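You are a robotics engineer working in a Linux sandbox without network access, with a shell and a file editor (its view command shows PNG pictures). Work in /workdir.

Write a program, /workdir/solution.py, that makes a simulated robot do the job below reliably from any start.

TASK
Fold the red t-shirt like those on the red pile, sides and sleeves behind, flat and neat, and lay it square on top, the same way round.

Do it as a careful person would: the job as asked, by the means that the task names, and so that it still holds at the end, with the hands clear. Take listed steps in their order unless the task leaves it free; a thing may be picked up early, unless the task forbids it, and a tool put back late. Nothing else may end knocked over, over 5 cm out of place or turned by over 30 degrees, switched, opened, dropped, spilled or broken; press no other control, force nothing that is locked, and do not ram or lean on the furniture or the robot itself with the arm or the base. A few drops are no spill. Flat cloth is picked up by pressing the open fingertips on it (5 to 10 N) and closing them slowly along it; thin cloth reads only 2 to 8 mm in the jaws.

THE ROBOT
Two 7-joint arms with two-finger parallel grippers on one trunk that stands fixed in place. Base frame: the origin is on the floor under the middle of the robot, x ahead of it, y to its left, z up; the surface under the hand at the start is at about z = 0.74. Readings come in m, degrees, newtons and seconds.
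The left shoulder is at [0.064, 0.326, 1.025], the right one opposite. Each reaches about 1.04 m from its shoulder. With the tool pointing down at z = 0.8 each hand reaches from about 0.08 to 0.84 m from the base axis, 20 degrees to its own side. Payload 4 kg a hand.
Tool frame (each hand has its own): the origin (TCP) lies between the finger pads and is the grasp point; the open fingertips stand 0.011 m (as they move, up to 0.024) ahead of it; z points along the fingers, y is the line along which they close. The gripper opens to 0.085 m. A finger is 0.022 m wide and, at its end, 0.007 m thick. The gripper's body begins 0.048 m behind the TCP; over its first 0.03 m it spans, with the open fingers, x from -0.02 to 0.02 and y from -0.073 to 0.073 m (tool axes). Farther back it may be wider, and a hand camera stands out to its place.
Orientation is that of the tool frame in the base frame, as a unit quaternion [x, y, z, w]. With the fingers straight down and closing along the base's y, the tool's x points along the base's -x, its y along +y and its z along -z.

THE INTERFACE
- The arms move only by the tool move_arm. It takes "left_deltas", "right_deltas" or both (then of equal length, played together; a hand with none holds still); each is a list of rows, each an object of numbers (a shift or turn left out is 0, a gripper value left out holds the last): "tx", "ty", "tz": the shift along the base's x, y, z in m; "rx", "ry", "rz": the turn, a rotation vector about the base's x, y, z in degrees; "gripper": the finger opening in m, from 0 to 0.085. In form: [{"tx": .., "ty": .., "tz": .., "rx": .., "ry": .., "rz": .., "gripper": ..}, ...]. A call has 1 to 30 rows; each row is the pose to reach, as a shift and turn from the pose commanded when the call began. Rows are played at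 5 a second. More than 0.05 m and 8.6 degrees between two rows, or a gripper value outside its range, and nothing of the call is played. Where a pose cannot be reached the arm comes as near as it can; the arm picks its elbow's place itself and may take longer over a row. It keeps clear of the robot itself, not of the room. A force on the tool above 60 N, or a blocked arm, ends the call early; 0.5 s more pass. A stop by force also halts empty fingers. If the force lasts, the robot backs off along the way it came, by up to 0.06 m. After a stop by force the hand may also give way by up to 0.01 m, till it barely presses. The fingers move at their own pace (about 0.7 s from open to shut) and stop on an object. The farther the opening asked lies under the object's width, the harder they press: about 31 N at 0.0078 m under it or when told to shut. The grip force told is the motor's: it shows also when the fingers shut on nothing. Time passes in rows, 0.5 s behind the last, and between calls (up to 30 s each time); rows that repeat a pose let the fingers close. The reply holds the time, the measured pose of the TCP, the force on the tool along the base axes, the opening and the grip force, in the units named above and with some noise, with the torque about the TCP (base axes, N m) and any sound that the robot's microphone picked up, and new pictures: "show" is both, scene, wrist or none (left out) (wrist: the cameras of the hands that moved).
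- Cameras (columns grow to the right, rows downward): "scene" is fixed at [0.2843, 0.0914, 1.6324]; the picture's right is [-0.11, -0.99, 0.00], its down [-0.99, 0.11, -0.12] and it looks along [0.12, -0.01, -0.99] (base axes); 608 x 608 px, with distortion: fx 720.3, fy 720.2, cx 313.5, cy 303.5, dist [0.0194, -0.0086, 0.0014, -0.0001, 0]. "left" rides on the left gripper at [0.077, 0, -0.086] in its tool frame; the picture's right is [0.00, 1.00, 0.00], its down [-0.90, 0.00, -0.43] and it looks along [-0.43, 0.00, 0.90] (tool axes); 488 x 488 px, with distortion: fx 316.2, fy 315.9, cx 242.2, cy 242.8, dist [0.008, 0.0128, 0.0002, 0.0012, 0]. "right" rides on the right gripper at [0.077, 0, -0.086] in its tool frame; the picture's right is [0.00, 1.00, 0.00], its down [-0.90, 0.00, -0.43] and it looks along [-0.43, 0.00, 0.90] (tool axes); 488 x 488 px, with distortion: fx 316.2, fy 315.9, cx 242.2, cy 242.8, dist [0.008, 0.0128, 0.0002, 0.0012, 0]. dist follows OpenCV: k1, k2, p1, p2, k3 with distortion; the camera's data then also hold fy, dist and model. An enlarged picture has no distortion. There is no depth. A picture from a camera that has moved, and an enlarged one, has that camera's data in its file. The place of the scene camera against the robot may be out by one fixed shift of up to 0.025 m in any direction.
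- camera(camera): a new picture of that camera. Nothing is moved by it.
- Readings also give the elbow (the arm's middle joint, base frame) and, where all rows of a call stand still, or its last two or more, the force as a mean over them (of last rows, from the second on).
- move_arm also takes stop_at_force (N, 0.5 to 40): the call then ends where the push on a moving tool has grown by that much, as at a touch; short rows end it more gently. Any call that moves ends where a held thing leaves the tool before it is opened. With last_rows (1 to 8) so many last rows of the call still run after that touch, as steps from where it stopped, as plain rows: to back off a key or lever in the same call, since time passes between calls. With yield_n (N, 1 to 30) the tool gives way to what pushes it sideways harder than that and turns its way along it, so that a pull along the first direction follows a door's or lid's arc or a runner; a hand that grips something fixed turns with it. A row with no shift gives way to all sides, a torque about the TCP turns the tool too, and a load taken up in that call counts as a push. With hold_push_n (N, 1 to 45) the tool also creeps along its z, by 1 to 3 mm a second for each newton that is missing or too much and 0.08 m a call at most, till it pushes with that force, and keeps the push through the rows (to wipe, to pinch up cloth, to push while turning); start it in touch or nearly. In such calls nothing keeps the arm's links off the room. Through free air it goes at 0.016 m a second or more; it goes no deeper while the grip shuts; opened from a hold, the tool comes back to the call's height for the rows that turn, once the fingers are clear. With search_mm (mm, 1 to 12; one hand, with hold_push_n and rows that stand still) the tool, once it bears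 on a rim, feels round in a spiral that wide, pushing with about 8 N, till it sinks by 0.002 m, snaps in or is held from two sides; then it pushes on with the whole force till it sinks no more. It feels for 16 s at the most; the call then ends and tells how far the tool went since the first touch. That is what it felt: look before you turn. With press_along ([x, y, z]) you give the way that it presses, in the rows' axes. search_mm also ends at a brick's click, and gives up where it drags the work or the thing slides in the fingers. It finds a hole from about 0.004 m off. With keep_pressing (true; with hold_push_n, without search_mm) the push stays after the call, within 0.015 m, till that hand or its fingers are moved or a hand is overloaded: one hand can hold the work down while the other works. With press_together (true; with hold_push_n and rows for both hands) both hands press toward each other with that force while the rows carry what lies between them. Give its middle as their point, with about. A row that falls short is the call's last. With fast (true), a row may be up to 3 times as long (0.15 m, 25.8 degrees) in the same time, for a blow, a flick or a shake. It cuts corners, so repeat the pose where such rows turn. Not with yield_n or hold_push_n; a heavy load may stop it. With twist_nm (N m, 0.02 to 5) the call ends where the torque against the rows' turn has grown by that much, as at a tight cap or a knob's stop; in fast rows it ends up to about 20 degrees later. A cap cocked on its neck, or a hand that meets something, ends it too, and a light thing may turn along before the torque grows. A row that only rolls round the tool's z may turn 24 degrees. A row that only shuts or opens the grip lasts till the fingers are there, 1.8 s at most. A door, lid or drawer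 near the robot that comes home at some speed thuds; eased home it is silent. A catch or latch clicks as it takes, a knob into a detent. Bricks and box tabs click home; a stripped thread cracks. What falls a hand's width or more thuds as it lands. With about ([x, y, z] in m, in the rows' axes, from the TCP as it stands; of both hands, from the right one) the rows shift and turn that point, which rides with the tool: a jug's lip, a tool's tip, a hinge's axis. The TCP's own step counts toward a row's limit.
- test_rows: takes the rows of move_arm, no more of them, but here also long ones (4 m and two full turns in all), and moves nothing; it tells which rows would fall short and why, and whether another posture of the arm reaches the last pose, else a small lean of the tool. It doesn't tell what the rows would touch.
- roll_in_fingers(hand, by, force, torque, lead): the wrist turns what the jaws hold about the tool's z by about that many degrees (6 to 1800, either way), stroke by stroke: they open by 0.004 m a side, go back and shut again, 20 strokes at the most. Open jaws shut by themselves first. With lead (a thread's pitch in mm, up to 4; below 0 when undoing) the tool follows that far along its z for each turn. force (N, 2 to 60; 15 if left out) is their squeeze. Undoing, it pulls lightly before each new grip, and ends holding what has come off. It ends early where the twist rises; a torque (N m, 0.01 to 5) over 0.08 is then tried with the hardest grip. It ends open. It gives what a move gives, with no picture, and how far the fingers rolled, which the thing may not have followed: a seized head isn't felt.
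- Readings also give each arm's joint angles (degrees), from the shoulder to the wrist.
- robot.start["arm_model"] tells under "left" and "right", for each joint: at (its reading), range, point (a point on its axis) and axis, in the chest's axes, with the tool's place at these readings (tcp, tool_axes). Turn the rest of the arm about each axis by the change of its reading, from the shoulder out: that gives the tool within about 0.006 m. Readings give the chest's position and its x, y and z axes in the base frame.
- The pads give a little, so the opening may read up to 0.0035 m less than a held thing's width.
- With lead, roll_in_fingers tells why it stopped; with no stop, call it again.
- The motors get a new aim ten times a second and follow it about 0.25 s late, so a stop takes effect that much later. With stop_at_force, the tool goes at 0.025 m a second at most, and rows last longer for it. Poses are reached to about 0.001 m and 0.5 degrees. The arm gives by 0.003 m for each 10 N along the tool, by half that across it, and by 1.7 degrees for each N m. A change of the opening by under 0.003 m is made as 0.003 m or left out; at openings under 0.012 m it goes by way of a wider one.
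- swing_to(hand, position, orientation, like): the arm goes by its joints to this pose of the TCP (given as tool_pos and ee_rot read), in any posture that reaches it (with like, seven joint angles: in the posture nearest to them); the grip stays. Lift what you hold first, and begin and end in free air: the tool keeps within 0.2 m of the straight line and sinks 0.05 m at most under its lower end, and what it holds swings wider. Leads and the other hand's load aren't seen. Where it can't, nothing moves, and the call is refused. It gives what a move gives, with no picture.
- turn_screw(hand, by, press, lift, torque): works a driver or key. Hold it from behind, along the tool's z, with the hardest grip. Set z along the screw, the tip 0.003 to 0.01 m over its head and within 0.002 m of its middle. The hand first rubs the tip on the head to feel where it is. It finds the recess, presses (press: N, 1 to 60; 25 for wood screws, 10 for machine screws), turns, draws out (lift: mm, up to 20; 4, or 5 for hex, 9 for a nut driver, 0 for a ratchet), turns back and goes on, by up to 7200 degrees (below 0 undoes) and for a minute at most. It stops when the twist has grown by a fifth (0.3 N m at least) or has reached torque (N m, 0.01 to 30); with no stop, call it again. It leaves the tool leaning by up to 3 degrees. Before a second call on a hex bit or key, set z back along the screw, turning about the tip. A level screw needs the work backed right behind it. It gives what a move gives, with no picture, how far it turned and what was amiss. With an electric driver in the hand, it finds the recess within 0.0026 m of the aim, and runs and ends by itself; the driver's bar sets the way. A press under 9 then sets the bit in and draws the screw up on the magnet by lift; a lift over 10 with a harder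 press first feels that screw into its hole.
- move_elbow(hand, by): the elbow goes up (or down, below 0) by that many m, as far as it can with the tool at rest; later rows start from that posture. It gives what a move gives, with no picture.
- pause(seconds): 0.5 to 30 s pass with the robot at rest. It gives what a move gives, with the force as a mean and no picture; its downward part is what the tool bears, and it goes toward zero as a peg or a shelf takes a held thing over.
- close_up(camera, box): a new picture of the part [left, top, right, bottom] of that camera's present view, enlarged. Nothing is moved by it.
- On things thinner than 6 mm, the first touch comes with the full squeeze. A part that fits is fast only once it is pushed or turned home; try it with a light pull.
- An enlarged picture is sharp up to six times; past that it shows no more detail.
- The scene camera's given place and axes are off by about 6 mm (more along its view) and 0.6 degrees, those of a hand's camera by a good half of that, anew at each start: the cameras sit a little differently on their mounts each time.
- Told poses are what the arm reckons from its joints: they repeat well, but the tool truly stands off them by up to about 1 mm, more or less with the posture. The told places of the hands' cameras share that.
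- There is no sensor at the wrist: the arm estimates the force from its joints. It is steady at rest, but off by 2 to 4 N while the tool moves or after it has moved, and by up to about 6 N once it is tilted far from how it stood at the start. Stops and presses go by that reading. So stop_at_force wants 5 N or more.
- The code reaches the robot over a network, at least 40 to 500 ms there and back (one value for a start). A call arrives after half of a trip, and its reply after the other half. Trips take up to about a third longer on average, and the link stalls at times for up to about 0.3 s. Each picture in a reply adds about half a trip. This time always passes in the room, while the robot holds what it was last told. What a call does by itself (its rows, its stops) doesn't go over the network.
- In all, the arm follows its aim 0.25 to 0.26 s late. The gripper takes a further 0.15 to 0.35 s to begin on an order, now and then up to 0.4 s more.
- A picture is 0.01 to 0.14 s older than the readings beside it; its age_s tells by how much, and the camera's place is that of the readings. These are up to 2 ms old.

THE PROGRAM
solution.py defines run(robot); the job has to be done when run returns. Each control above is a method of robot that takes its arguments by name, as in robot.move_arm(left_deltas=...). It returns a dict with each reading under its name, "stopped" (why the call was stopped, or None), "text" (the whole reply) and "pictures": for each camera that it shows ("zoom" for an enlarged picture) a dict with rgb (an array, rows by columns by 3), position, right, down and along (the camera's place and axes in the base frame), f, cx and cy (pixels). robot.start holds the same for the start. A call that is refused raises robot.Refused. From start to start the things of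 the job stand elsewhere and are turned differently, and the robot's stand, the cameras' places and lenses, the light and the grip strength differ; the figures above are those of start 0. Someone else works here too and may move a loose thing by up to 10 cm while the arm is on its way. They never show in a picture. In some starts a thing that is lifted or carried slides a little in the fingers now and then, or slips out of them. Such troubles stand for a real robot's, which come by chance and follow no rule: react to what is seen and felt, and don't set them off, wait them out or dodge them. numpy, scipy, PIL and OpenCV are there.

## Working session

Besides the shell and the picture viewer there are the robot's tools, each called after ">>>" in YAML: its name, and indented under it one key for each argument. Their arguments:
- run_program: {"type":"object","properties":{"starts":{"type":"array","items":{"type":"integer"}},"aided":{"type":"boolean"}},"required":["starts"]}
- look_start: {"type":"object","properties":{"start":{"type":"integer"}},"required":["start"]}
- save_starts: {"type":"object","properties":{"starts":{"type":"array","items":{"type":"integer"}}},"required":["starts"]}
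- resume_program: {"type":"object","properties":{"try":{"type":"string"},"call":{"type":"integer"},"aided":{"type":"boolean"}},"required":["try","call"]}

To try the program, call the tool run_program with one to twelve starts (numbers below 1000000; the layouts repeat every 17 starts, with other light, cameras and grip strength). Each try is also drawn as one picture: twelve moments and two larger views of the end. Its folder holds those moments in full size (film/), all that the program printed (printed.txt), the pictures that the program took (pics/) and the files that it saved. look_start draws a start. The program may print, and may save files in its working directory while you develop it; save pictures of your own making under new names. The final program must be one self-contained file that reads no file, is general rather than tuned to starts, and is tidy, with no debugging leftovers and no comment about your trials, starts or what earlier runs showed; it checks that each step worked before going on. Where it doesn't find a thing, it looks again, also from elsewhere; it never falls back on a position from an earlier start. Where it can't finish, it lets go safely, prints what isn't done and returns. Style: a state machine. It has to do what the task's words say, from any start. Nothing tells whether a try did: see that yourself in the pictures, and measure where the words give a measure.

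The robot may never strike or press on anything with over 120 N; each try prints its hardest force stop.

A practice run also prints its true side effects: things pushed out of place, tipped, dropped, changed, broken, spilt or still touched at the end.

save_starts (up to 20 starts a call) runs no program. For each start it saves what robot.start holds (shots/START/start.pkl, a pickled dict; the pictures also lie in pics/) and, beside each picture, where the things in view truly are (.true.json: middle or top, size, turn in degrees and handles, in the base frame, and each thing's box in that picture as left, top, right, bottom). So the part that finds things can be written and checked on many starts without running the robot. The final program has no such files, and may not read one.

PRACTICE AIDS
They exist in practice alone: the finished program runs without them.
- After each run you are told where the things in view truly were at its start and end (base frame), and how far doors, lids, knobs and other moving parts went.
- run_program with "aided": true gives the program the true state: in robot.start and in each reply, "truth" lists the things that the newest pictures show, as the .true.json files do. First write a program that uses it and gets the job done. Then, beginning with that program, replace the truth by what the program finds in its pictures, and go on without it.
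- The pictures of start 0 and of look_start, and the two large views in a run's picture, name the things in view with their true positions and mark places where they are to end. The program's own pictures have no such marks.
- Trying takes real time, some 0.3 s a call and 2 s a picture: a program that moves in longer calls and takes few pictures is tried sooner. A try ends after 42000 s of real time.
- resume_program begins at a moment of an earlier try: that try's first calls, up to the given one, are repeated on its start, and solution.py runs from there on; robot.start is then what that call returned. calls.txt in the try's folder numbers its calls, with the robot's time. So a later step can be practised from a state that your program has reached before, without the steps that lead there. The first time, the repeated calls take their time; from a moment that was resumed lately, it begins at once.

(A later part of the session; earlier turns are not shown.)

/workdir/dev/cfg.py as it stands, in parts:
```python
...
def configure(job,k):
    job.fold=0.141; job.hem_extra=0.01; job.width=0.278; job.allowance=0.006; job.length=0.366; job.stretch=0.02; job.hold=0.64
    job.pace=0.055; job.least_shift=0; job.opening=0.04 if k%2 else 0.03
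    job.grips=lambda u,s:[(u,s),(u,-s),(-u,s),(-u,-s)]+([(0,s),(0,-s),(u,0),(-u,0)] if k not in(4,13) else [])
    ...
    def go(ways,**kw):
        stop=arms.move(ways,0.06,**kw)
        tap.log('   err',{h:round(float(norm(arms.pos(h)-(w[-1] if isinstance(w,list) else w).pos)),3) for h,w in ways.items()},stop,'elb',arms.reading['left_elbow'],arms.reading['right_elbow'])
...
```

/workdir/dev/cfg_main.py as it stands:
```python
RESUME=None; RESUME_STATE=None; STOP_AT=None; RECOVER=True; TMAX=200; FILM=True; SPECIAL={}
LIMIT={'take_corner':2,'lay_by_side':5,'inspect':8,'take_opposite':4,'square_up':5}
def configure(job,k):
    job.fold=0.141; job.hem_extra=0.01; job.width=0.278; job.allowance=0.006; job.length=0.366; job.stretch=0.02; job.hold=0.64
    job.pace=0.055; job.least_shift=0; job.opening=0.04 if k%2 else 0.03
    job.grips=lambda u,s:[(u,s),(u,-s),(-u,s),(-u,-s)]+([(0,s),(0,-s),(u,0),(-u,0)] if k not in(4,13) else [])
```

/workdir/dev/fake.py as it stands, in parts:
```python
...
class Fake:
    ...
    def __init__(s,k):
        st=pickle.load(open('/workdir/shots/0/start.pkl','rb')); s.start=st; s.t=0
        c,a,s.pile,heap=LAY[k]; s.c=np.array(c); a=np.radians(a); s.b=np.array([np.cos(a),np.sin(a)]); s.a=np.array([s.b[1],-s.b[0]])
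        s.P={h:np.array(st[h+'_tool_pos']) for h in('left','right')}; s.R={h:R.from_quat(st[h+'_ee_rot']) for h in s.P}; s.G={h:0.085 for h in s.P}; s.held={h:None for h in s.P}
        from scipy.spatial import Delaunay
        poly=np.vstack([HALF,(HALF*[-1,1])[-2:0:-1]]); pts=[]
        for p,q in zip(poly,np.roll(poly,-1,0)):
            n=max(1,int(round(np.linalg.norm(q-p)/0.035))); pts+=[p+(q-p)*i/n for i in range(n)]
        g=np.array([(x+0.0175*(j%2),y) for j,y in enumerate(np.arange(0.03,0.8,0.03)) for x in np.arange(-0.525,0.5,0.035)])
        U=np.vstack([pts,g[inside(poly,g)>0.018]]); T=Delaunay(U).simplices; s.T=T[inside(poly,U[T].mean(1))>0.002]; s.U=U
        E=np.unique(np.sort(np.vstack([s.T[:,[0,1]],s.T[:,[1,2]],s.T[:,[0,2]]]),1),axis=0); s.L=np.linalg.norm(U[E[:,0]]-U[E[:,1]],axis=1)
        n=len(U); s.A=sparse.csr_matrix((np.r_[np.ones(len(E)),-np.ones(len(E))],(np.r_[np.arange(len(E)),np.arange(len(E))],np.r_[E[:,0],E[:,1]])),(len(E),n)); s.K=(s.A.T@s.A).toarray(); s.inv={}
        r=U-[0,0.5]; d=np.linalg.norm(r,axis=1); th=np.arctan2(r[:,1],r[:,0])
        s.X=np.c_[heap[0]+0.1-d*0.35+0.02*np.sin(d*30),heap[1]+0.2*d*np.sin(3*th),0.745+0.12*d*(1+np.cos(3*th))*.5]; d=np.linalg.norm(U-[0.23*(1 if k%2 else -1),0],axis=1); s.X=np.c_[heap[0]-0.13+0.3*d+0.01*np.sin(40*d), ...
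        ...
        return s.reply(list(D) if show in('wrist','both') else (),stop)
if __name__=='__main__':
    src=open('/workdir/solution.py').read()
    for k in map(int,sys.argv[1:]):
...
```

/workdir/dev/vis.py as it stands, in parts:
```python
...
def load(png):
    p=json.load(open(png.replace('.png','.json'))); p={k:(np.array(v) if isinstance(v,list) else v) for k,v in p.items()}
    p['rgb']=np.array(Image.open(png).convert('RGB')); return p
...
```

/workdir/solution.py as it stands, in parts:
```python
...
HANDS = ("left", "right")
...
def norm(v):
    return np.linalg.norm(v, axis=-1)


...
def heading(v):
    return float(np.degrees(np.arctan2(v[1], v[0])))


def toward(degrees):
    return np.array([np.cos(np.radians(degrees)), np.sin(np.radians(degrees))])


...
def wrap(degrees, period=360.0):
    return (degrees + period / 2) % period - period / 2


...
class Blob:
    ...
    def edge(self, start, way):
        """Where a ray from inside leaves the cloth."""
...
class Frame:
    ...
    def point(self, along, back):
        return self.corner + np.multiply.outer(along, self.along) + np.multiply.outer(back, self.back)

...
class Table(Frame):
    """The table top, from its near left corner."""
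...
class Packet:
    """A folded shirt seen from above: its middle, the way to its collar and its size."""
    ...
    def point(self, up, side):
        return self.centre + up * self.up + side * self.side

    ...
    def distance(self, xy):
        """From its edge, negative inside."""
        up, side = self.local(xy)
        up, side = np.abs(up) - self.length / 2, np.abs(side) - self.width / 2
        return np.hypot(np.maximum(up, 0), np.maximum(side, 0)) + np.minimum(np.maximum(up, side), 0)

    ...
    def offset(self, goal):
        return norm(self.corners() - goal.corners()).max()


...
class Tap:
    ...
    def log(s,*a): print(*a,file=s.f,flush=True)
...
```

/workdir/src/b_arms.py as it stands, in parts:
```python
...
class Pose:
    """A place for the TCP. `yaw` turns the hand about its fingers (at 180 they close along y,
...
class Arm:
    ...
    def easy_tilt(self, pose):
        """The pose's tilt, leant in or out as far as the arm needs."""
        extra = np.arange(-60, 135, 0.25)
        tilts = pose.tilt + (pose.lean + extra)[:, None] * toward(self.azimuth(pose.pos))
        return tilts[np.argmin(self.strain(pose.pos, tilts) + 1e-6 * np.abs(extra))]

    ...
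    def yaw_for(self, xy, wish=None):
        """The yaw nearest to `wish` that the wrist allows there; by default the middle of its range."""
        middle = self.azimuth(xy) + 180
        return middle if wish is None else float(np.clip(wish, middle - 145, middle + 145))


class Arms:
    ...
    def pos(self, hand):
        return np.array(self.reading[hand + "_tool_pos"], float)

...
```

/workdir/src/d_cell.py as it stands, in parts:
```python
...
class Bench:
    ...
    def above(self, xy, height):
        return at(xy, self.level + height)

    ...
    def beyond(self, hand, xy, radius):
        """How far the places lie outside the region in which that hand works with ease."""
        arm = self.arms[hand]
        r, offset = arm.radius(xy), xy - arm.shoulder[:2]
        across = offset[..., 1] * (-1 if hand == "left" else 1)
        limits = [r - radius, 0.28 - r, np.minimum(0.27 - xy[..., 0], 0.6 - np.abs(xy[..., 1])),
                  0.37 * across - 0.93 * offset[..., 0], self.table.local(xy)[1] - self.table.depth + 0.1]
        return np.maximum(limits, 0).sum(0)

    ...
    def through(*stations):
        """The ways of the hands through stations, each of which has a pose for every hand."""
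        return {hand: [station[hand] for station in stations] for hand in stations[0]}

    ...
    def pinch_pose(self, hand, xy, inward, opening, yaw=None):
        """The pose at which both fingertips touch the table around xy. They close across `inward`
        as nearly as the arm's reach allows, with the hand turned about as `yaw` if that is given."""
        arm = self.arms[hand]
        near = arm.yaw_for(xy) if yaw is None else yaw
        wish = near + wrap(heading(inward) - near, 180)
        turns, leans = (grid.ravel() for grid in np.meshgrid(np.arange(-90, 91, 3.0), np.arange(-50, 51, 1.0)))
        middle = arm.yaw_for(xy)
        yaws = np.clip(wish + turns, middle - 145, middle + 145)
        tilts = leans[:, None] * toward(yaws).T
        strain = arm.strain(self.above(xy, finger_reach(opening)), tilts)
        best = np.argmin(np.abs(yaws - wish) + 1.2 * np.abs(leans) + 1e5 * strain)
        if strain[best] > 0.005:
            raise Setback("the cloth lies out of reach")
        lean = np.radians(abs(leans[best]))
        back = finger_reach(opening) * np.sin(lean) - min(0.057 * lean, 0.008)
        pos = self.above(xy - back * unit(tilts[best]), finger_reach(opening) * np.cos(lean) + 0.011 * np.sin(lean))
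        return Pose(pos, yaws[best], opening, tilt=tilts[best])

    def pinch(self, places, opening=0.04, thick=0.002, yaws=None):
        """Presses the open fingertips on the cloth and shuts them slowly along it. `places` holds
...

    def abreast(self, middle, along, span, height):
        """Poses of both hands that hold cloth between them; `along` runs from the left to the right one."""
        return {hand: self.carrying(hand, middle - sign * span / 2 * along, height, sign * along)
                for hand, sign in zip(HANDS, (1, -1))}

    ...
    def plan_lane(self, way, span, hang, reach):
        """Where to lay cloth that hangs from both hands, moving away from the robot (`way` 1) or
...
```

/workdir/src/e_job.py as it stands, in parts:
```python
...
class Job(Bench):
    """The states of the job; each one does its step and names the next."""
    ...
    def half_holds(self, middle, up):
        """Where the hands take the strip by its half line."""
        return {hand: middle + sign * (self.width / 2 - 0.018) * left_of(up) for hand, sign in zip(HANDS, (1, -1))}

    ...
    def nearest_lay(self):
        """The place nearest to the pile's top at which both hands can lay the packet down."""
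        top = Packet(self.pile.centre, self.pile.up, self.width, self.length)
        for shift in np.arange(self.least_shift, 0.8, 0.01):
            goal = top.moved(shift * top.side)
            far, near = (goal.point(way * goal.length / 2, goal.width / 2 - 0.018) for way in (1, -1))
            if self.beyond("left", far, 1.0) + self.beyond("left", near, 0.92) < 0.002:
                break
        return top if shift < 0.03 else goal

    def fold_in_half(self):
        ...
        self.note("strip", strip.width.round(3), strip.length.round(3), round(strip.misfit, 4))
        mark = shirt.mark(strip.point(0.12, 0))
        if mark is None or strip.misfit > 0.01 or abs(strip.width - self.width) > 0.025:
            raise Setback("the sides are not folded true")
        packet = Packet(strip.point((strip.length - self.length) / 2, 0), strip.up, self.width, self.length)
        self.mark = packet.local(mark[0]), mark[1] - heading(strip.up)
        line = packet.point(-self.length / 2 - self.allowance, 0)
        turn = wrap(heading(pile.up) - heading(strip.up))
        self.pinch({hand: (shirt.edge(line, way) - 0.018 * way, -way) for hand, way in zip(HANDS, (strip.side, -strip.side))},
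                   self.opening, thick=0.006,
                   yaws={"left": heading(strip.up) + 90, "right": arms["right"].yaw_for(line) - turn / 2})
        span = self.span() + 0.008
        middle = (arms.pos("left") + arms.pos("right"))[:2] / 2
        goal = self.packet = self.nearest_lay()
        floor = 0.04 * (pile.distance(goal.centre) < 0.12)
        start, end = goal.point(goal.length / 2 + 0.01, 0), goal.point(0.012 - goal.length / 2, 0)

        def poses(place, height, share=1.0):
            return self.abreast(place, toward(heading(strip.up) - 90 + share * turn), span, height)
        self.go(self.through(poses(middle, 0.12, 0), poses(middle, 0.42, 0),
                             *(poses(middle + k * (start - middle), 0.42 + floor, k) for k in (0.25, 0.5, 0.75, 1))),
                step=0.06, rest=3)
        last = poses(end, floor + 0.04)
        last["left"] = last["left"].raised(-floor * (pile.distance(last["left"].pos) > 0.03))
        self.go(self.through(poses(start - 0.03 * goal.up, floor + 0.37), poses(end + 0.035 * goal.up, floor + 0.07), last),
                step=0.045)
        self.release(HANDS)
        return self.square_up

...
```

>>> run_program:
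  starts: [1,2,4,5,6,7,8,10,11,13,15,16]

```text
start 1: the program ran to its end; ended at 46 s after 16 calls; force stops 0; side effects: none; picture: runs/009_start1/film.png
truly, at the start (base frame, m): red t-shirt middle [0.609, 0.198, 0.781], its own corners (two of the hem, then the upper outer ends) [[0.485, 0.27, 0.742], [0.613, 0.217, 0.741], [0.508, 0.141, 0.743], [0.558, 0.29, 0.741]], the middle of its top edge [0.744, 0.159, 0.749], 13% lying open; folded red t-shirt middle [0.704, -0.206, 0.769], turned -108.0 degrees
truly, at the end (base frame, m): red t-shirt middle [0.609, 0.198, 0.781], its own corners (two of the hem, then the upper outer ends) [[0.485, 0.27, 0.742], [0.613, 0.217, 0.741], [0.508, 0.141, 0.743], [0.558, 0.29, 0.741]], the middle of its top edge [0.744, 0.159, 0.749], 13% lying open; folded red t-shirt middle [0.704, -0.206, 0.769], turned -108.0 degrees; folded red t-shirt middle [0.704, -0.205, 0.749], turned -111.0 degrees

start 2: the program ran to its end; ended at 68 s after 32 calls; force stops 0; side effects: none; picture: runs/009_start2/film.png
truly, at the start (base frame, m): red t-shirt middle [0.509, -0.376, 0.781], its own corners (two of the hem, then the upper outer ends) [[0.381, -0.311, 0.742], [0.512, -0.357, 0.741], [0.412, -0.439, 0.743], [0.452, -0.287, 0.741]], the middle of its top edge [0.646, -0.407, 0.749], 13% lying open; folded red t-shirt middle [0.589, -0.77, 0.769], turned -73.0 degrees; folded red t-shirt middle [0.593, -0.776, 0.749], turned -75.0 degrees
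truly, at the end (base frame, m): red t-shirt middle [0.509, -0.376, 0.781], its own corners (two of the hem, then the upper outer ends) [[0.381, -0.311, 0.742], [0.512, -0.357, 0.741], [0.412, -0.439, 0.743], [0.452, -0.287, 0.741]], the middle of its top edge [0.646, -0.407, 0.749], 13% lying open; folded red t-shirt middle [0.589, -0.77, 0.769], turned -73.0 degrees; folded red t-shirt middle [0.593, -0.776, 0.749], turned -75.0 degrees

start 4: the program ran to its end; ended at 56 s after 32 calls; force stops 0; side effects: none; picture: runs/009_start4/film.png
truly, at the start (base frame, m): red t-shirt middle [0.413, -0.352, 0.781], its own corners (two of the hem, then the upper outer ends) [[0.275, -0.313, 0.742], [0.412, -0.333, 0.741], [0.33, -0.433, 0.743], [0.34, -0.276, 0.741]], the middle of its top edge [0.554, -0.356, 0.749], 13% lying open; folded red t-shirt middle [0.491, -0.733, 0.769], turned -97.0 degrees; folded red t-shirt middle [0.494, -0.744, 0.749], turned -100.0 degrees
truly, at the end (base frame, m): red t-shirt middle [0.413, -0.352, 0.781], its own corners (two of the hem, then the upper outer ends) [[0.275, -0.313, 0.742], [0.412, -0.333, 0.741], [0.33, -0.433, 0.743], [0.34, -0.276, 0.741]], the middle of its top edge [0.554, -0.356, 0.749], 13% lying open; folded red t-shirt middle [0.491, -0.733, 0.769], turned -97.0 degrees; folded red t-shirt middle [0.494, -0.744, 0.749], turned -100.0 degrees

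start 5: the program ran to its end; ended at 42 s after 16 calls; force stops 0; side effects: none; picture: runs/009_start5/film.png
truly, at the start (base frame, m): red t-shirt middle [0.486, 0.143, 0.781], its own corners (two of the hem, then the upper outer ends) [[0.352, 0.193, 0.742], [0.487, 0.162, 0.741], [0.397, 0.07, 0.743], [0.421, 0.225, 0.741]], the middle of its top edge [0.626, 0.127, 0.749], 13% lying open; folded red t-shirt middle [0.488, -0.279, 0.769], turned -97.0 degrees; folded red t-shirt middle [0.491, -0.291, 0.749], turned -100.0 degrees
truly, at the end (base frame, m): red t-shirt middle [0.486, 0.143, 0.781], its own corners (two of the hem, then the upper outer ends) [[0.352, 0.193, 0.742], [0.487, 0.162, 0.741], [0.397, 0.07, 0.743], [0.421, 0.225, 0.741]], the middle of its top edge [0.626, 0.127, 0.749], 13% lying open; folded red t-shirt middle [0.488, -0.279, 0.769], turned -97.0 degrees; folded red t-shirt middle [0.491, -0.291, 0.749], turned -100.0 degrees

start 6: the program ran to its end; ended at 43 s after 16 calls; force stops 0; side effects: none; picture: runs/009_start6/film.png
truly, at the start (base frame, m): red t-shirt middle [0.549, 0.065, 0.781], its own corners (two of the hem, then the upper outer ends) [[0.42, 0.127, 0.742], [0.552, 0.084, 0.741], [0.453, 0.0, 0.743], [0.491, 0.153, 0.741]], the middle of its top edge [0.687, 0.037, 0.749], 13% lying open; folded red t-shirt middle [0.657, -0.333, 0.769], turned -110.0 degrees; folded red t-shirt middle [0.656, -0.333, 0.749], turned -112.0 degrees
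truly, at the end (base frame, m): red t-shirt middle [0.549, 0.065, 0.781], its own corners (two of the hem, then the upper outer ends) [[0.42, 0.127, 0.742], [0.552, 0.084, 0.741], [0.453, 0.0, 0.743], [0.491, 0.153, 0.741]], the middle of its top edge [0.687, 0.037, 0.749], 13% lying open; folded red t-shirt middle [0.657, -0.333, 0.769], turned -110.0 degrees; folded red t-shirt middle [0.656, -0.333, 0.749], turned -112.0 degrees

start 7: the program ran to its end; ended at 44 s after 17 calls; force stops 0; side effects: none; picture: runs/009_start7/film.png
truly, at the start (base frame, m): red t-shirt middle [0.56, 0.465, 0.781], its own corners (two of the hem, then the upper outer ends) [[0.44, 0.544, 0.742], [0.565, 0.483, 0.741], [0.456, 0.414, 0.743], [0.514, 0.56, 0.741]], the middle of its top edge [0.693, 0.419, 0.749], 13% lying open; folded red t-shirt middle [0.525, -0.012, 0.769], turned -68.0 degrees; folded red t-shirt middle [0.529, -0.024, 0.749], turned -71.0 degrees
truly, at the end (base frame, m): red t-shirt middle [0.56, 0.465, 0.781], its own corners (two of the hem, then the upper outer ends) [[0.44, 0.544, 0.742], [0.565, 0.483, 0.741], [0.456, 0.414, 0.743], [0.514, 0.56, 0.741]], the middle of its top edge [0.693, 0.419, 0.749], 13% lying open; folded red t-shirt middle [0.525, -0.012, 0.769], turned -68.0 degrees; folded red t-shirt middle [0.529, -0.024, 0.749], turned -71.0 degrees

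start 8: the program ran to its end; ended at 46 s after 16 calls; force stops 0; side effects: none; picture: runs/009_start8/film.png
truly, at the start (base frame, m): red t-shirt middle [0.546, 0.017, 0.781], its own corners (two of the hem, then the upper outer ends) [[0.439, 0.112, 0.742], [0.554, 0.034, 0.741], [0.436, -0.02, 0.743], [0.514, 0.117, 0.741]], the middle of its top edge [0.671, -0.049, 0.749], 13% lying open; folded red t-shirt middle [0.584, -0.385, 0.769], turned -92.0 degrees; folded red t-shirt middle [0.589, -0.396, 0.749], turned -94.0 degrees
truly, at the end (base frame, m): red t-shirt middle [0.546, 0.017, 0.781], its own corners (two of the hem, then the upper outer ends) [[0.439, 0.112, 0.742], [0.554, 0.034, 0.741], [0.436, -0.02, 0.743], [0.514, 0.117, 0.741]], the middle of its top edge [0.671, -0.049, 0.749], 13% lying open; folded red t-shirt middle [0.584, -0.385, 0.769], turned -92.0 degrees; folded red t-shirt middle [0.589, -0.396, 0.749], turned -94.0 degrees

start 10: the program ran to its end; ended at 60 s after 31 calls; force stops 0; side effects: none; picture: runs/009_start10/film.png
truly, at the start (base frame, m): red t-shirt middle [0.592, -0.201, 0.781], its own corners (two of the hem, then the upper outer ends) [[0.475, -0.118, 0.742], [0.598, -0.183, 0.741], [0.487, -0.249, 0.743], [0.55, -0.104, 0.741]], the middle of its top edge [0.724, -0.252, 0.749], 13% lying open
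truly, at the end (base frame, m): red t-shirt middle [0.592, -0.201, 0.781], its own corners (two of the hem, then the upper outer ends) [[0.475, -0.118, 0.742], [0.598, -0.183, 0.741], [0.487, -0.249, 0.743], [0.55, -0.104, 0.741]], the middle of its top edge [0.724, -0.252, 0.749], 13% lying open; folded red t-shirt middle [0.677, -0.647, 0.769], turned -70.0 degrees; folded red t-shirt middle [0.681, -0.656, 0.749], turned -73.0 degrees

start 11: the program ran to its end; ended at 41 s after 16 calls; force stops 0; side effects: none; picture: runs/009_start11/film.png
truly, at the start (base frame, m): red t-shirt middle [0.451, 0.17, 0.781], its own corners (two of the hem, then the upper outer ends) [[0.335, 0.254, 0.742], [0.457, 0.188, 0.741], [0.346, 0.123, 0.743], [0.409, 0.267, 0.741]], the middle of its top edge [0.583, 0.119, 0.749], 13% lying open; folded red t-shirt middle [0.488, -0.253, 0.769], turned -106.0 degrees; folded red t-shirt middle [0.488, -0.254, 0.749], turned -108.0 degrees
truly, at the end (base frame, m): red t-shirt middle [0.451, 0.17, 0.781], its own corners (two of the hem, then the upper outer ends) [[0.335, 0.254, 0.742], [0.457, 0.188, 0.741], [0.346, 0.123, 0.743], [0.409, 0.267, 0.741]], the middle of its top edge [0.583, 0.119, 0.749], 13% lying open; folded red t-shirt middle [0.488, -0.253, 0.769], turned -106.0 degrees; folded red t-shirt middle [0.488, -0.254, 0.749], turned -108.0 degrees

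start 13: the program ran to its end; ended at 44 s after 16 calls; force stops 0; side effects: none; picture: runs/009_start13/film.png
truly, at the start (base frame, m): red t-shirt middle [0.424, -0.223, 0.781], its own corners (two of the hem, then the upper outer ends) [[0.28, -0.219, 0.742], [0.418, -0.205, 0.741], [0.362, -0.321, 0.743], [0.335, -0.166, 0.741]], the middle of its top edge [0.561, -0.193, 0.749], 13% lying open; folded red t-shirt middle [0.497, -0.558, 0.769], turned -96.0 degrees; folded red t-shirt middle [0.501, -0.572, 0.749], turned -98.0 degrees
truly, at the end (base frame, m): red t-shirt middle [0.424, -0.223, 0.781], its own corners (two of the hem, then the upper outer ends) [[0.28, -0.219, 0.742], [0.418, -0.205, 0.741], [0.362, -0.321, 0.743], [0.335, -0.166, 0.741]], the middle of its top edge [0.561, -0.193, 0.749], 13% lying open; folded red t-shirt middle [0.497, -0.558, 0.769], turned -96.0 degrees; folded red t-shirt middle [0.501, -0.572, 0.749], turned -98.0 degrees

start 15: the program ran to its end; ended at 28 s after 7 calls; force stops 0; side effects: none; picture: runs/009_start15/film.png
truly, at the start (base frame, m): red t-shirt middle [0.516, -0.534, 0.781], its own corners (two of the hem, then the upper outer ends) [[0.471, -0.397, 0.742], [0.531, -0.523, 0.741], [0.403, -0.509, 0.743], [0.539, -0.431, 0.741]], the middle of its top edge [0.59, -0.653, 0.749], 13% lying open; folded red t-shirt middle [0.26, -0.743, 0.769], turned -122.0 degrees; folded red t-shirt middle [0.262, -0.747, 0.749], turned -125.0 degrees
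truly, at the end (base frame, m): red t-shirt middle [0.516, -0.534, 0.781], its own corners (two of the hem, then the upper outer ends) [[0.471, -0.397, 0.742], [0.531, -0.523, 0.741], [0.403, -0.509, 0.743], [0.539, -0.431, 0.741]], the middle of its top edge [0.59, -0.653, 0.749], 13% lying open
error in take_corner Setback('the cloth lies out of reach')

start 16: the program ran to its end; ended at 43 s after 16 calls; force stops 0; side effects: none; picture: runs/009_start16/film.png
truly, at the start (base frame, m): red t-shirt middle [0.575, 0.111, 0.781], its own corners (two of the hem, then the upper outer ends) [[0.437, 0.149, 0.742], [0.574, 0.13, 0.741], [0.492, 0.03, 0.743], [0.502, 0.187, 0.741]], the middle of its top edge [0.716, 0.107, 0.749], 13% lying open
truly, at the end (base frame, m): red t-shirt middle [0.575, 0.111, 0.781], its own corners (two of the hem, then the upper outer ends) [[0.437, 0.149, 0.742], [0.574, 0.13, 0.741], [0.492, 0.03, 0.743], [0.502, 0.187, 0.741]], the middle of its top edge [0.716, 0.107, 0.749], 13% lying open; folded red t-shirt middle [0.67, -0.423, 0.769], turned -93.0 degrees; folded red t-shirt middle [0.675, -0.435, 0.749], turned -96.0 degrees
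```

```bash
cd /workdir; for k in 1 5 6 7 8 11 13 16 15; do echo "### $k"; grep -E '^table|lane|poses|err|TEST|shift|tilts|short' runs/009_start$k/log.txt | sed "s/np.float64//g;s/array//g;s/'//g" | grep -v 'err {left: 0.00[0-4], right: 0.00[0-4]} None' | grep -v 'err {left: 0.0, \|right: 0.0}' | cut -c1-330; done
```

```text
### 1
table [0.361 0.752] -0.2 0.776 pile [ 0.703 -0.21 ] -108.5 0.269 0.35 print 0.0074
   lane (-1, 0.64, 0.53, 0.85) [0.375 0.347] -5 travel 0.53
   lane (-1, 0.68, 0.56, 0.76) [0.375 0.362] -5 travel 0.51
   lane (1, 0.64, 0.53, 0.85) [0.825 0.375] 0 travel 0.53
poses {left: (([0.619, 0.324, 0.764]), (34.43288394963574), ([0., 0.])), right: (([0.379, 0.347, 0.766]), (177.75), ([18., -1.]))}
TEST pinch every row is in reach
shift 0.0
tilts {left: (([0., 0.]), 111), right: (([0., 0.]), 255)}
TEST end every row is in reach
### 5
table [0.213 0.698] -0.2 0.776 pile [ 0.485 -0.28 ] -97.2 0.268 0.351 print 0.0077
   lane (-1, 0.64, 0.53, 0.85) [0.271 0.292] 0 travel 0.53
   lane (-1, 0.68, 0.56, 0.76) [0.301 0.277] 5 travel 0.55
   lane (1, 0.64, 0.53, 0.85) [0.811 0.275] 0 travel 0.53
poses {left: (([0.587, 0.291, 0.764]), (30.76192016320448), ([0., 0.])), right: (([0.345, 0.292, 0.764]), (179.75), ([-0.,  0.]))}
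TEST pinch every row is in reach
shift 0.0
tilts {left: (([0., 0.]), 114), right: (([0., 0.]), 263)}
TEST end every row is in reach
### 6
table [0.306 0.662] 0.0 0.776 pile [ 0.66  -0.333] -110.0 0.274 0.358 print 0.0077
   lane (-1, 0.64, 0.53, 0.85) [0.336 0.287] 0 travel 0.53
   lane (-1, 0.68, 0.56, 0.76) [0.351 0.272] -5 travel 0.56
   lane (1, 0.64, 0.53, 0.85) [0.861 0.257] 0 travel 0.53
poses {left: (([0.582, 0.287, 0.764]), (30.27720716152939), ([0., 0.])), right: (([0.34 , 0.287, 0.764]), (180.0), ([-0.,  0.]))}
TEST pinch every row is in reach
shift 0.06
tilts {left: (([0., 0.]), 100), right: (([0., 0.]), 250)}
TEST end every row is in reach
### 7
table [0.254 1.048] 0.0 0.772 pile [ 0.523 -0.009] -68.4 0.27 0.353 print 0.0075
   lane (-1, 0.64, 0.53, 0.85) [0.284 0.553] 0 travel 0.5
   lane (-1, 0.68, 0.56, 0.76) [0.284 0.568] 0 travel 0.49
   lane (1, 0.64, 0.53, 0.85) [0.734 0.538] -5 travel 0.41
poses {left: (([0.65 , 0.553, 0.764]), (55.71572210665718), ([0., 0.])), right: (([0.403, 0.544, 0.764]), (243.0), ([23., 45.]))}
TEST pinch every row is in reach
shift 0.0
10 34.5s/91 move4 l[0.6605,0.5368,1.1713] w30.1 F[-0.9,-0.2,0.1] g0 J[-20,40,-4,26,3,100,136] r[0.4048,0.5454,1.159] w29.5 F[-1.5,0.3,0.3] g0 J[66,56,-9,28,11,31,-9]  right hand out of reach, approached as far as the arm can: row 1 (row 1: the arm would meet the other arm; short by 0.041 m and 9.0 degrees)
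   err {left: 0.06, right: 0.187} a hand fell short elb [0.314, 0.4281, 1.3459] [0.206, -0.0121, 1.2589]
tilts {left: (([0., 0.]), 167), right: (([0., 0.]), 347)}
TEST end every row is in reach
### 8
table [0.254 0.553] 0.0 0.772 pile [ 0.583 -0.387] -92.1 0.272 0.355 print 0.0077
   lane (-1, 0.64, 0.53, 0.85) [0.284 0.178] 0 travel 0.53
   lane (-1, 0.68, 0.56, 0.76) [0.299 0.163] 0 travel 0.56
   lane (1, 0.64, 0.53, 0.85) [0.824 0.178] 0 travel 0.53
poses {left: (([0.59 , 0.178, 0.764]), (19.059566156817624), ([0., 0.])), right: (([0.348, 0.178, 0.764]), (180.0), ([-0.,  0.]))}
TEST pinch every row is in reach
shift 0.0
tilts {left: (([ 0., -0.]), 107), right: (([0., 0.]), 268)}
TEST end every row is in reach
### 11
table [0.21  0.696] 0.0 0.776 pile [ 0.489 -0.258] -106.0 0.267 0.349 print 0.0071
   lane (-1, 0.64, 0.53, 0.85) [0.27  0.291] 5 travel 0.53
   lane (-1, 0.68, 0.56, 0.76) [0.3   0.276] 5 travel 0.55
   lane (1, 0.64, 0.53, 0.85) [0.795 0.306] 0 travel 0.52
poses {left: (([0.585, 0.319, 0.764]), (33.776979444523306), ([0., 0.])), right: (([0.344, 0.298, 0.764]), (185.0), ([-0., -0.]))}
TEST pinch every row is in reach
shift 0.0
tilts {left: (([0., 0.]), 103), right: (([0., 0.]), 254)}
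TEST end every row is in reach
### 13
table [0.222 0.405] -0.5 0.76 pile [ 0.503 -0.563] -96.0 0.27 0.352 print 0.0076
   lane (-1, 0.64, 0.53, 0.85) [0.338 0.029] 0 travel 0.53
   lane (-1, 0.68, 0.56, 0.76) [0.338 0.014] 0 travel 0.53
   lane (1, 0.64, 0.53, 0.85) [0.863 0.024] 0 travel 0.52
poses {left: (([0.584, 0.027, 0.764]), (4.93832261653057), ([0., 0.])), right: (([0.342, 0.029, 0.764]), (179.5), ([-0.,  0.]))}
TEST pinch every row is in reach
shift 0.05
tilts {left: (([  5., -12.]), 89), right: (([0., 0.]), 264)}
TEST end every row is in reach
### 16
table [0.35  0.647] 0.0 0.772 pile [ 0.668 -0.426] -94.0 0.274 0.356 print 0.0074
   lane (-1, 0.64, 0.53, 0.85) [0.38  0.152] 0 travel 0.53
   lane (-1, 0.68, 0.56, 0.76) [0.38  0.167] 0 travel 0.56
   lane (1, 0.64, 0.53, 0.85) [0.89  0.152] 0 travel 0.53
poses {left: (([0.626, 0.152, 0.764]), (17.563632470920766), ([0., 0.])), right: (([0.384, 0.152, 0.764]), (180.0), ([-0.,  0.]))}
TEST pinch every row is in reach
shift 0.05
tilts {left: (([ 5., -6.]), 104), right: (([0., 0.]), 266)}
TEST end every row is in reach
### 15
table [0.784 0.142] -45.0 0.768 pile [ 0.261 -0.743] -122.4 0.268 0.349 print 0.0072
   lane (-1, 0.64, 0.53, 0.85) [ 0.434 -0.293] -10 travel 0.41
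   lane (-1, 0.68, 0.56, 0.76) [ 0.424 -0.261] -15 travel 0.4
   lane (1, 0.64, 0.53, 0.85) [ 0.869 -0.346] -5 travel 0.53
    poses={h:job.pinch_pose(h,holds[h],-s*side,0.03,yaws[h]) for h,s in zip(HANDS,(1,-1))}
```

```bash
cd /workdir; for k in 2 4 10; do echo "### $k"; grep -E '^table|poses|err|TEST|shift|tilts|short' runs/009_start$k/log.txt | sed "s/np.float64//g;s/array//g;s/'//g" | cut -c1-260; done
```

```text
### 2
table [0.253 0.243] 0.2 0.776 pile [ 0.59 -0.77] -73.7 0.271 0.354 print 0.0077
poses {left: (([ 0.576, -0.16 ,  0.764]), (0.24999999999997158), ([0., 0.])), right: (([ 0.334, -0.161,  0.764]), (180.25), ([-0., -0.]))}
   err {left: 0.0, right: 0.001} None elb [0.369, 0.1109, 1.208] [0.136, -0.3073, 1.438]
TEST pinch every row is in reach
shift 0.79
   err {left: 0.001, right: 0.001} None elb [0.3128, 0.1641, 1.317] [0.0649, -0.334, 1.446]
   err {left: 0.001, right: 0.001} None elb [0.326, 0.201, 1.3252] [0.1019, -0.3311, 1.4428]
   err {left: 0.001, right: 0.001} None elb [0.3282, 0.2409, 1.3369] [0.164, -0.3259, 1.4319]
   err {left: 0.001, right: 0.001} None elb [0.295, 0.2798, 1.37] [0.2579, -0.3098, 1.3961]
   err {left: 0.001, right: 0.001} None elb [0.245, 0.3041, 1.402] [0.329, -0.2611, 1.341]
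   err {left: 0.001, right: 0.001} None elb [0.137, 0.3129, 1.4381] [0.209, -0.347, 1.418]
   err {left: 0.001, right: 0.001} None elb [0.1171, 0.296, 1.4399] [0.063, -0.339, 1.4458]
tilts {left: (([0., 0.]), 106), right: (([0., 0.]), 286)}
TEST end every row is in reach
   err {right: 0.001} None elb [0.1171, 0.296, 1.4399] [0.174, -0.5922, 1.334]
   err {left: 0.002} None elb [0.2611, 0.0201, 1.227] [0.174, -0.5922, 1.334]
TEST 0.38 -0.30 every row is in reach
   err {left: 0.001} None elb [0.2512, 0.011, 1.2218] [0.174, -0.5922, 1.334]
TEST 0.38 -0.36 every row is in reach
   err {left: 0.002} None elb [0.241, 0.0011, 1.215] [0.174, -0.5922, 1.334]
TEST 0.38 -0.42 every row is in reach
   err {left: 0.003} None elb [0.2391, -0.0099, 1.1969] [0.174, -0.5922, 1.334]
TEST 0.38 -0.48 every row is in reach
   err {left: 0.001} None elb [0.2329, -0.0229, 1.175] [0.174, -0.5922, 1.334]
TEST 0.38 -0.54 every row is in reach
   err {left: 0.0} None elb [0.2241, -0.04, 1.1401] [0.174, -0.5922, 1.334]
TEST 0.38 -0.60 every row is in reach
   err {left: 0.003} None elb [0.181, -0.0729, 1.0148] [0.174, -0.5922, 1.334]
TEST 0.38 -0.66 left hand would fall short: row 1 (row 1: joint 4 at its end (1 is at the shoulder); short by 0.08 m and 4.0 degrees; no clear posture reaches the last pose from here)
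### 4
table [0.199 0.296] 0.5 0.776 pile [ 0.49  -0.731] -97.7 0.272 0.353 print 0.0075
poses {left: (([ 0.584, -0.136,  0.764]), (0.5), ([0., 0.])), right: (([ 0.342, -0.138,  0.764]), (180.5), ([-0., -0.]))}
   err {left: 0.001, right: 0.002} None elb [0.3751, 0.119, 1.2071] [0.149, -0.294, 1.435]
TEST pinch every row is in reach
shift 0.22
   err {left: 0.002, right: 0.001} None elb [0.3201, 0.172, 1.3149] [0.085, -0.3241, 1.4449]
   err {left: 0.002, right: 0.002} None elb [0.3182, 0.169, 1.3161] [0.1101, -0.356, 1.4418]
   err {left: 0.001, right: 0.002} None elb [0.328, 0.1439, 1.2908] [0.1931, -0.417, 1.414]
   err {left: 0.001, right: 0.001} None elb [0.3319, 0.1182, 1.2661] [0.271, -0.4671, 1.3619]
   err {left: 0.001, right: 0.001} None elb [0.3229, 0.0591, 1.21] [0.284, -0.4999, 1.3381]
   err {left: 0.001, right: 0.001} None elb [0.2871, 0.0419, 1.2319] [0.2159, -0.545, 1.351]
   err {left: 0.002, right: 0.001} None elb [0.2342, -0.002, 1.2151] [0.0951, -0.5007, 1.4082]
tilts {left: (([  6., -13.]), 82), right: (([0., 0.]), 262)}
TEST end every row is in reach
   err {right: 0.002} None elb [0.2339, -0.003, 1.2139] [0.1519, -0.6009, 1.3331]
   err {left: 0.001} None elb [0.2209, 0.0049, 1.238] [0.1531, -0.6011, 1.333]
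TEST 0.32 -0.30 every row is in reach
   err {left: 0.001} None elb [0.2111, -0.0049, 1.2289] [0.1531, -0.6011, 1.333]
TEST 0.32 -0.36 every row is in reach
   err {left: 0.001} None elb [0.2029, -0.015, 1.218] [0.152, -0.6011, 1.333]
TEST 0.32 -0.42 every row is in reach
   err {left: 0.001} None elb [0.1971, -0.0231, 1.2089] [0.153, -0.6, 1.334]
TEST 0.32 -0.48 every row is in reach
   err {left: 0.002} None elb [0.197, -0.032, 1.1901] [0.153, -0.6, 1.334]
TEST 0.32 -0.54 every row is in reach
   err {left: 0.001} None elb [0.193, -0.0461, 1.1591] [0.1531, -0.601, 1.3329]
TEST 0.32 -0.60 every row is in reach
   err {left: 0.001} None elb [0.1458, -0.0779, 1.0771] [0.1531, -0.601, 1.3329]
TEST 0.32 -0.66 every row is in reach
### 10
table [0.356 0.447] 0.2 0.776 pile [ 0.68  -0.657] -71.1 0.274 0.357 print 0.0075
poses {left: (([ 0.634, -0.002,  0.764]), (4.976936687547919), ([0., 0.])), right: (([ 0.392, -0.003,  0.764]), (180.25), ([-0., -0.]))}
   err {left: 0.001, right: 0.001} None elb [0.4049, 0.2129, 1.236] [0.212, -0.2078, 1.3979]
TEST pinch every row is in reach
shift 0.12
   err {left: 0.001, right: 0.001} None elb [0.34, 0.2311, 1.323] [0.18, -0.2311, 1.4159]
   err {left: 0.001, right: 0.001} None elb [0.333, 0.2189, 1.3251] [0.2068, -0.3158, 1.419]
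   err {left: 0.001, right: 0.001} None elb [0.34, 0.1939, 1.3079] [0.276, -0.377, 1.3831]
   err {left: 0.001, right: 0.001} None elb [0.3502, 0.1532, 1.274] [0.3179, -0.4261, 1.3429]
   err {left: 0.001, right: 0.0} None elb [0.3409, 0.077, 1.21] [0.344, -0.467, 1.304]
   err {left: 0.001, right: 0.002} None elb [0.3161, 0.0461, 1.199] [0.357, -0.5229, 1.252]
   err {left: 0.001, right: 0.002} None elb [0.257, -0.007, 1.183] [0.246, -0.5809, 1.3072]
tilts {left: (([ 16., -35.]), 114), right: (([0., 0.]), 285)}
TEST end every row is in reach
   err {right: 0.003} None elb [0.257, -0.007, 1.183] [0.1599, -0.5961, 1.3348]
   err {left: 0.001} None elb [0.2939, 0.04, 1.221] [0.1599, -0.5961, 1.3348]
TEST 0.47 -0.30 every row is in reach
   err {left: 0.0} None elb [0.2829, 0.027, 1.2141] [0.1599, -0.5961, 1.3348]
TEST 0.47 -0.36 every row is in reach
   err {left: 0.001} None elb [0.2751, 0.0178, 1.2071] [0.1599, -0.5961, 1.3348]
TEST 0.47 -0.42 every row is in reach
   err {left: 0.002} None elb [0.273, 0.0028, 1.1809] [0.1599, -0.5961, 1.3348]
TEST 0.47 -0.48 every row is in reach
   err {left: 0.001} None elb [0.264, -0.014, 1.1548] [0.1599, -0.5961, 1.3348]
TEST 0.47 -0.54 every row is in reach
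   err {left: 0.002} None elb [0.2299, -0.0457, 1.1081] [0.1599, -0.5961, 1.3348]
TEST 0.47 -0.60 every row is in reach
22 59.5s/154 move2 l[0.4693,-0.6276,0.9495] w30.1 F[1.3,-0.1,-1.4] g0 J[68,92,31,5,14,-2,-22]  left hand out of reach, approached as far as the arm can: row 2 (row 2: joint 4 at its end (1 is at the shoulder); short by 0.033 m and 1.0 degrees)
   err {left: 0.032} None elb [0.224, -0.057, 1.0099] [0.1599, -0.5961, 1.3348]
TEST 0.47 -0.66 left hand would fall short: row 1 (row 1: joint 4 at its end (1 is at the shoulder); short by 0.119 m and 6.0 degrees; no clear posture reaches the last pose from here)
```

```bash
cd /workdir; cp dev/cfg_main.py dev/cfg.py; python3 - <<'E'
s=open('src/b_arms.py').read()
s=s.replace("middle - 145, middle + 145","middle - 160, middle + 160")
open('src/b_arms.py','w').write(s)
s=open('src/d_cell.py').read()
s=s.replace("middle - 145, middle + 145","middle - 160, middle + 160")
s=s.replace("0.37 * across - 0.93 * offset[..., 0]","0.24 * across - 0.97 * offset[..., 0]")
s=s.replace("""    def abreast(self""","""    def turning_yaw(self, hand, start, end, inward, turn):
        \"\"\"The yaw for a pinch from which the hand can turn with the cloth, its camera clear of the table.\"\"\"
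        arm = self.arms[hand]
        tilt = arm.easy_tilt(Pose(self.above(end, 0.05)))

        def cost(yaw):
            return (abs(arm.yaw_for(start, yaw) - yaw) + abs(arm.yaw_for(end, yaw + turn) - yaw - turn)
                    + max(tilt @ toward(yaw + turn) - 10, 0) + 0.01 * abs(yaw - arm.yaw_for(start)))
        return min(heading(inward) + 180 * np.arange(-1, 4), key=cost)

    def abreast(self""")
open('src/d_cell.py','w').write(s)
s=open('src/e_job.py').read()
a=s.index("        self.pinch({hand: (shirt.edge(line, way)"); b=s.index("        last = poses(end")
s=s[:a]+'''        goal = self.nearest_lay()
        start, end = goal.point(goal.length / 2, 0), goal.point(0.012 - goal.length / 2, 0)
        places = {hand: (shirt.edge(line, way) - 0.018 * way, -way) for hand, way in zip(HANDS, (strip.side, -strip.side))}
        ends = self.half_holds(end, goal.up)
        self.pinch(places, self.opening, thick=0.006,
                   yaws={hand: self.turning_yaw(hand, xy, ends[hand], way, turn) for hand, (xy, way) in places.items()})
        self.packet = goal
        span = self.span() + 0.008
        middle = (arms.pos("left") + arms.pos("right"))[:2] / 2
        floor = 0.04 * (pile.distance(goal.centre) < 0.12)

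        def poses(place, height, share=1.0):
            return self.abreast(place, toward(heading(strip.up) - 90 + share * turn), span, height)
        climb = ((0, 0, 0.1), (0.12, 0.05, 0.27), (0.35, 0.3, 0.44), (0.7, 0.7, 0.43 + floor), (1, 1, 0.41 + floor))
        self.go(self.through(*(poses(middle + way * (start - middle), height, share) for way, share, height in climb)),
                step=0.055, rest=3)
'''+s[b:]
s=s.replace("""self.beyond("left", far, 1.0) + self.beyond("left", near, 0.92) < 0.002""","""self.beyond("left", far, 1.01) + self.beyond("left", near, 0.95) < 0.002""")
open('src/e_job.py','w').write(s)
E
sh dev/build.sh; cat > /tmp/lanes.py <<'E'
import sys,pickle,glob
exec(open('/workdir/solution.py').read())
class R: start=pickle.load(open('/workdir/shots/0/start.pkl','rb'))
def job_for(k):
    f=[x for r in ('008','009') for x in sorted(glob.glob(f'/workdir/runs/{r}_start{k}/state_*'))[1:2]]
    j=Job(R); configure(j,k)
    if f:
        d=pickle.load(open(f[0],'rb'))[0]
        def dec(v):
            o=object.__new__(globals()[v[1]]); vars(o).update(v[2]); return o
        j.table=dec(d['table']); j.pile=dec(d['pile'])
    else:
        w=[l for l in open(f'/workdir/runs/009_start{k}/log.txt') if l.startswith('table')][0].replace('[',' ').replace(']',' ').split()
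        j.table=Table(np.array([float(w[1]),float(w[2])]),toward(float(w[3])),float(w[4])); j.pile=Packet([float(w[6]),float(w[7])],toward(float(w[8])+90),float(w[9]),float(w[10]))
    return j
if __name__=='__main__':
  for k in range(17):
    j=job_for(k); out=[]
    for a in ((-1,0.68,0.56,0.76),(1,0.64,0.53,0.85),(-1,0.64,0.53,0.85)):
        l,t=j.plan_lane(*a); out.append((*l.corner.round(2).tolist(),round(heading(l.back)),round(float(t),2)))
    g=j.nearest_lay(); st=j.half_holds(l.point(0,0.16),l.along); en=j.half_holds(g.point(-0.17,0),g.up); turn=wrap(heading(g.up)-heading(l.along))
    print(k,out,'shift',round(norm(g.centre-j.pile.centre),2),[round(j.turning_yaw(h,st[h],en[h],l.back,turn)) for h in HANDS])
E
python3 /tmp/lanes.py; FLAT=1 OMP_NUM_THREADS=1 python3 dev/fake.py 10 5 2>&1 | sort | uniq -c
```

```text
0 [(0.28, 0.2, 0, 0.56), (0.81, 0.18, 0, 0.52), (0.28, 0.18, 0, 0.53)] shift 0.0 [180, 180]
1 [(0.37, 0.36, -5, 0.51), (0.82, 0.37, 0, 0.53), (0.37, 0.34, -5, 0.53)] shift 0.0 [175, 175]
2 [(0.31, -0.15, 0, 0.56), (0.83, -0.13, 4, 0.53), (0.31, -0.15, 0, 0.53)] shift 0.15 [0, 180]
3 [(0.3, 0.18, 4, 0.55), (0.81, 0.17, 0, 0.52), (0.28, 0.19, 0, 0.53)] shift 0.0 [180, 180]
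4 [(0.32, -0.12, 0, 0.55), (0.8, -0.16, 0, 0.51), (0.31, -0.14, 0, 0.53)] shift 0.2 [0, 180]
5 [(0.3, 0.28, 5, 0.55), (0.81, 0.28, 0, 0.53), (0.27, 0.29, 0, 0.53)] shift 0.0 [180, 180]
6 [(0.35, 0.27, -5, 0.56), (0.86, 0.26, 0, 0.53), (0.34, 0.29, 0, 0.53)] shift 0.0 [180, 180]
7 [(0.28, 0.57, 0, 0.49), (0.73, 0.54, -5, 0.43), (0.28, 0.55, 0, 0.5)] shift 0.0 [180, 180]
8 [(0.3, 0.16, 0, 0.56), (0.82, 0.18, 0, 0.53), (0.28, 0.18, 0, 0.53)] shift 0.0 [180, 180]
9 [(0.31, 0.14, 0, 0.56), (0.82, 0.16, 0, 0.53), (0.3, 0.15, 0, 0.53)] shift 0.0 [180, 180]
10 [(0.39, -0.0, 0, 0.56), (0.91, -0.0, 0, 0.53), (0.39, -0.0, 0, 0.53)] shift 0.11 [0, 180]
11 [(0.33, 0.31, 0, 0.55), (0.81, 0.29, 0, 0.53), (0.27, 0.29, 5, 0.53)] shift 0.0 [185, 185]
12 [(0.33, 0.1, 0, 0.55), (0.87, 0.09, 0, 0.53), (0.33, 0.12, 0, 0.53)] shift 0.0 [0, 180]
13 [(0.34, 0.01, 0, 0.53), (0.86, 0.02, 0, 0.52), (0.34, 0.03, 0, 0.53)] shift 0.0 [0, 180]
14 [(0.36, 0.1, -5, 0.56), (0.86, 0.09, -5, 0.53), (0.33, 0.09, 0, 0.53)] shift 0.0 [0, 180]
15 [(0.42, -0.26, -15, 0.4), (0.87, -0.35, -5, 0.53), (0.43, -0.29, -10, 0.41)] shift 0.28 [170, 170]
16 [(0.38, 0.17, 0, 0.56), (0.89, 0.15, 0, 0.53), (0.38, 0.15, 0, 0.53)] shift 0.03 [180, 180]
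      1 10 done 144
      1 5 done 158
      2 setback in square_up the folded shirt does not show its print
      1 too often square_up
      1 too often take_corner
```

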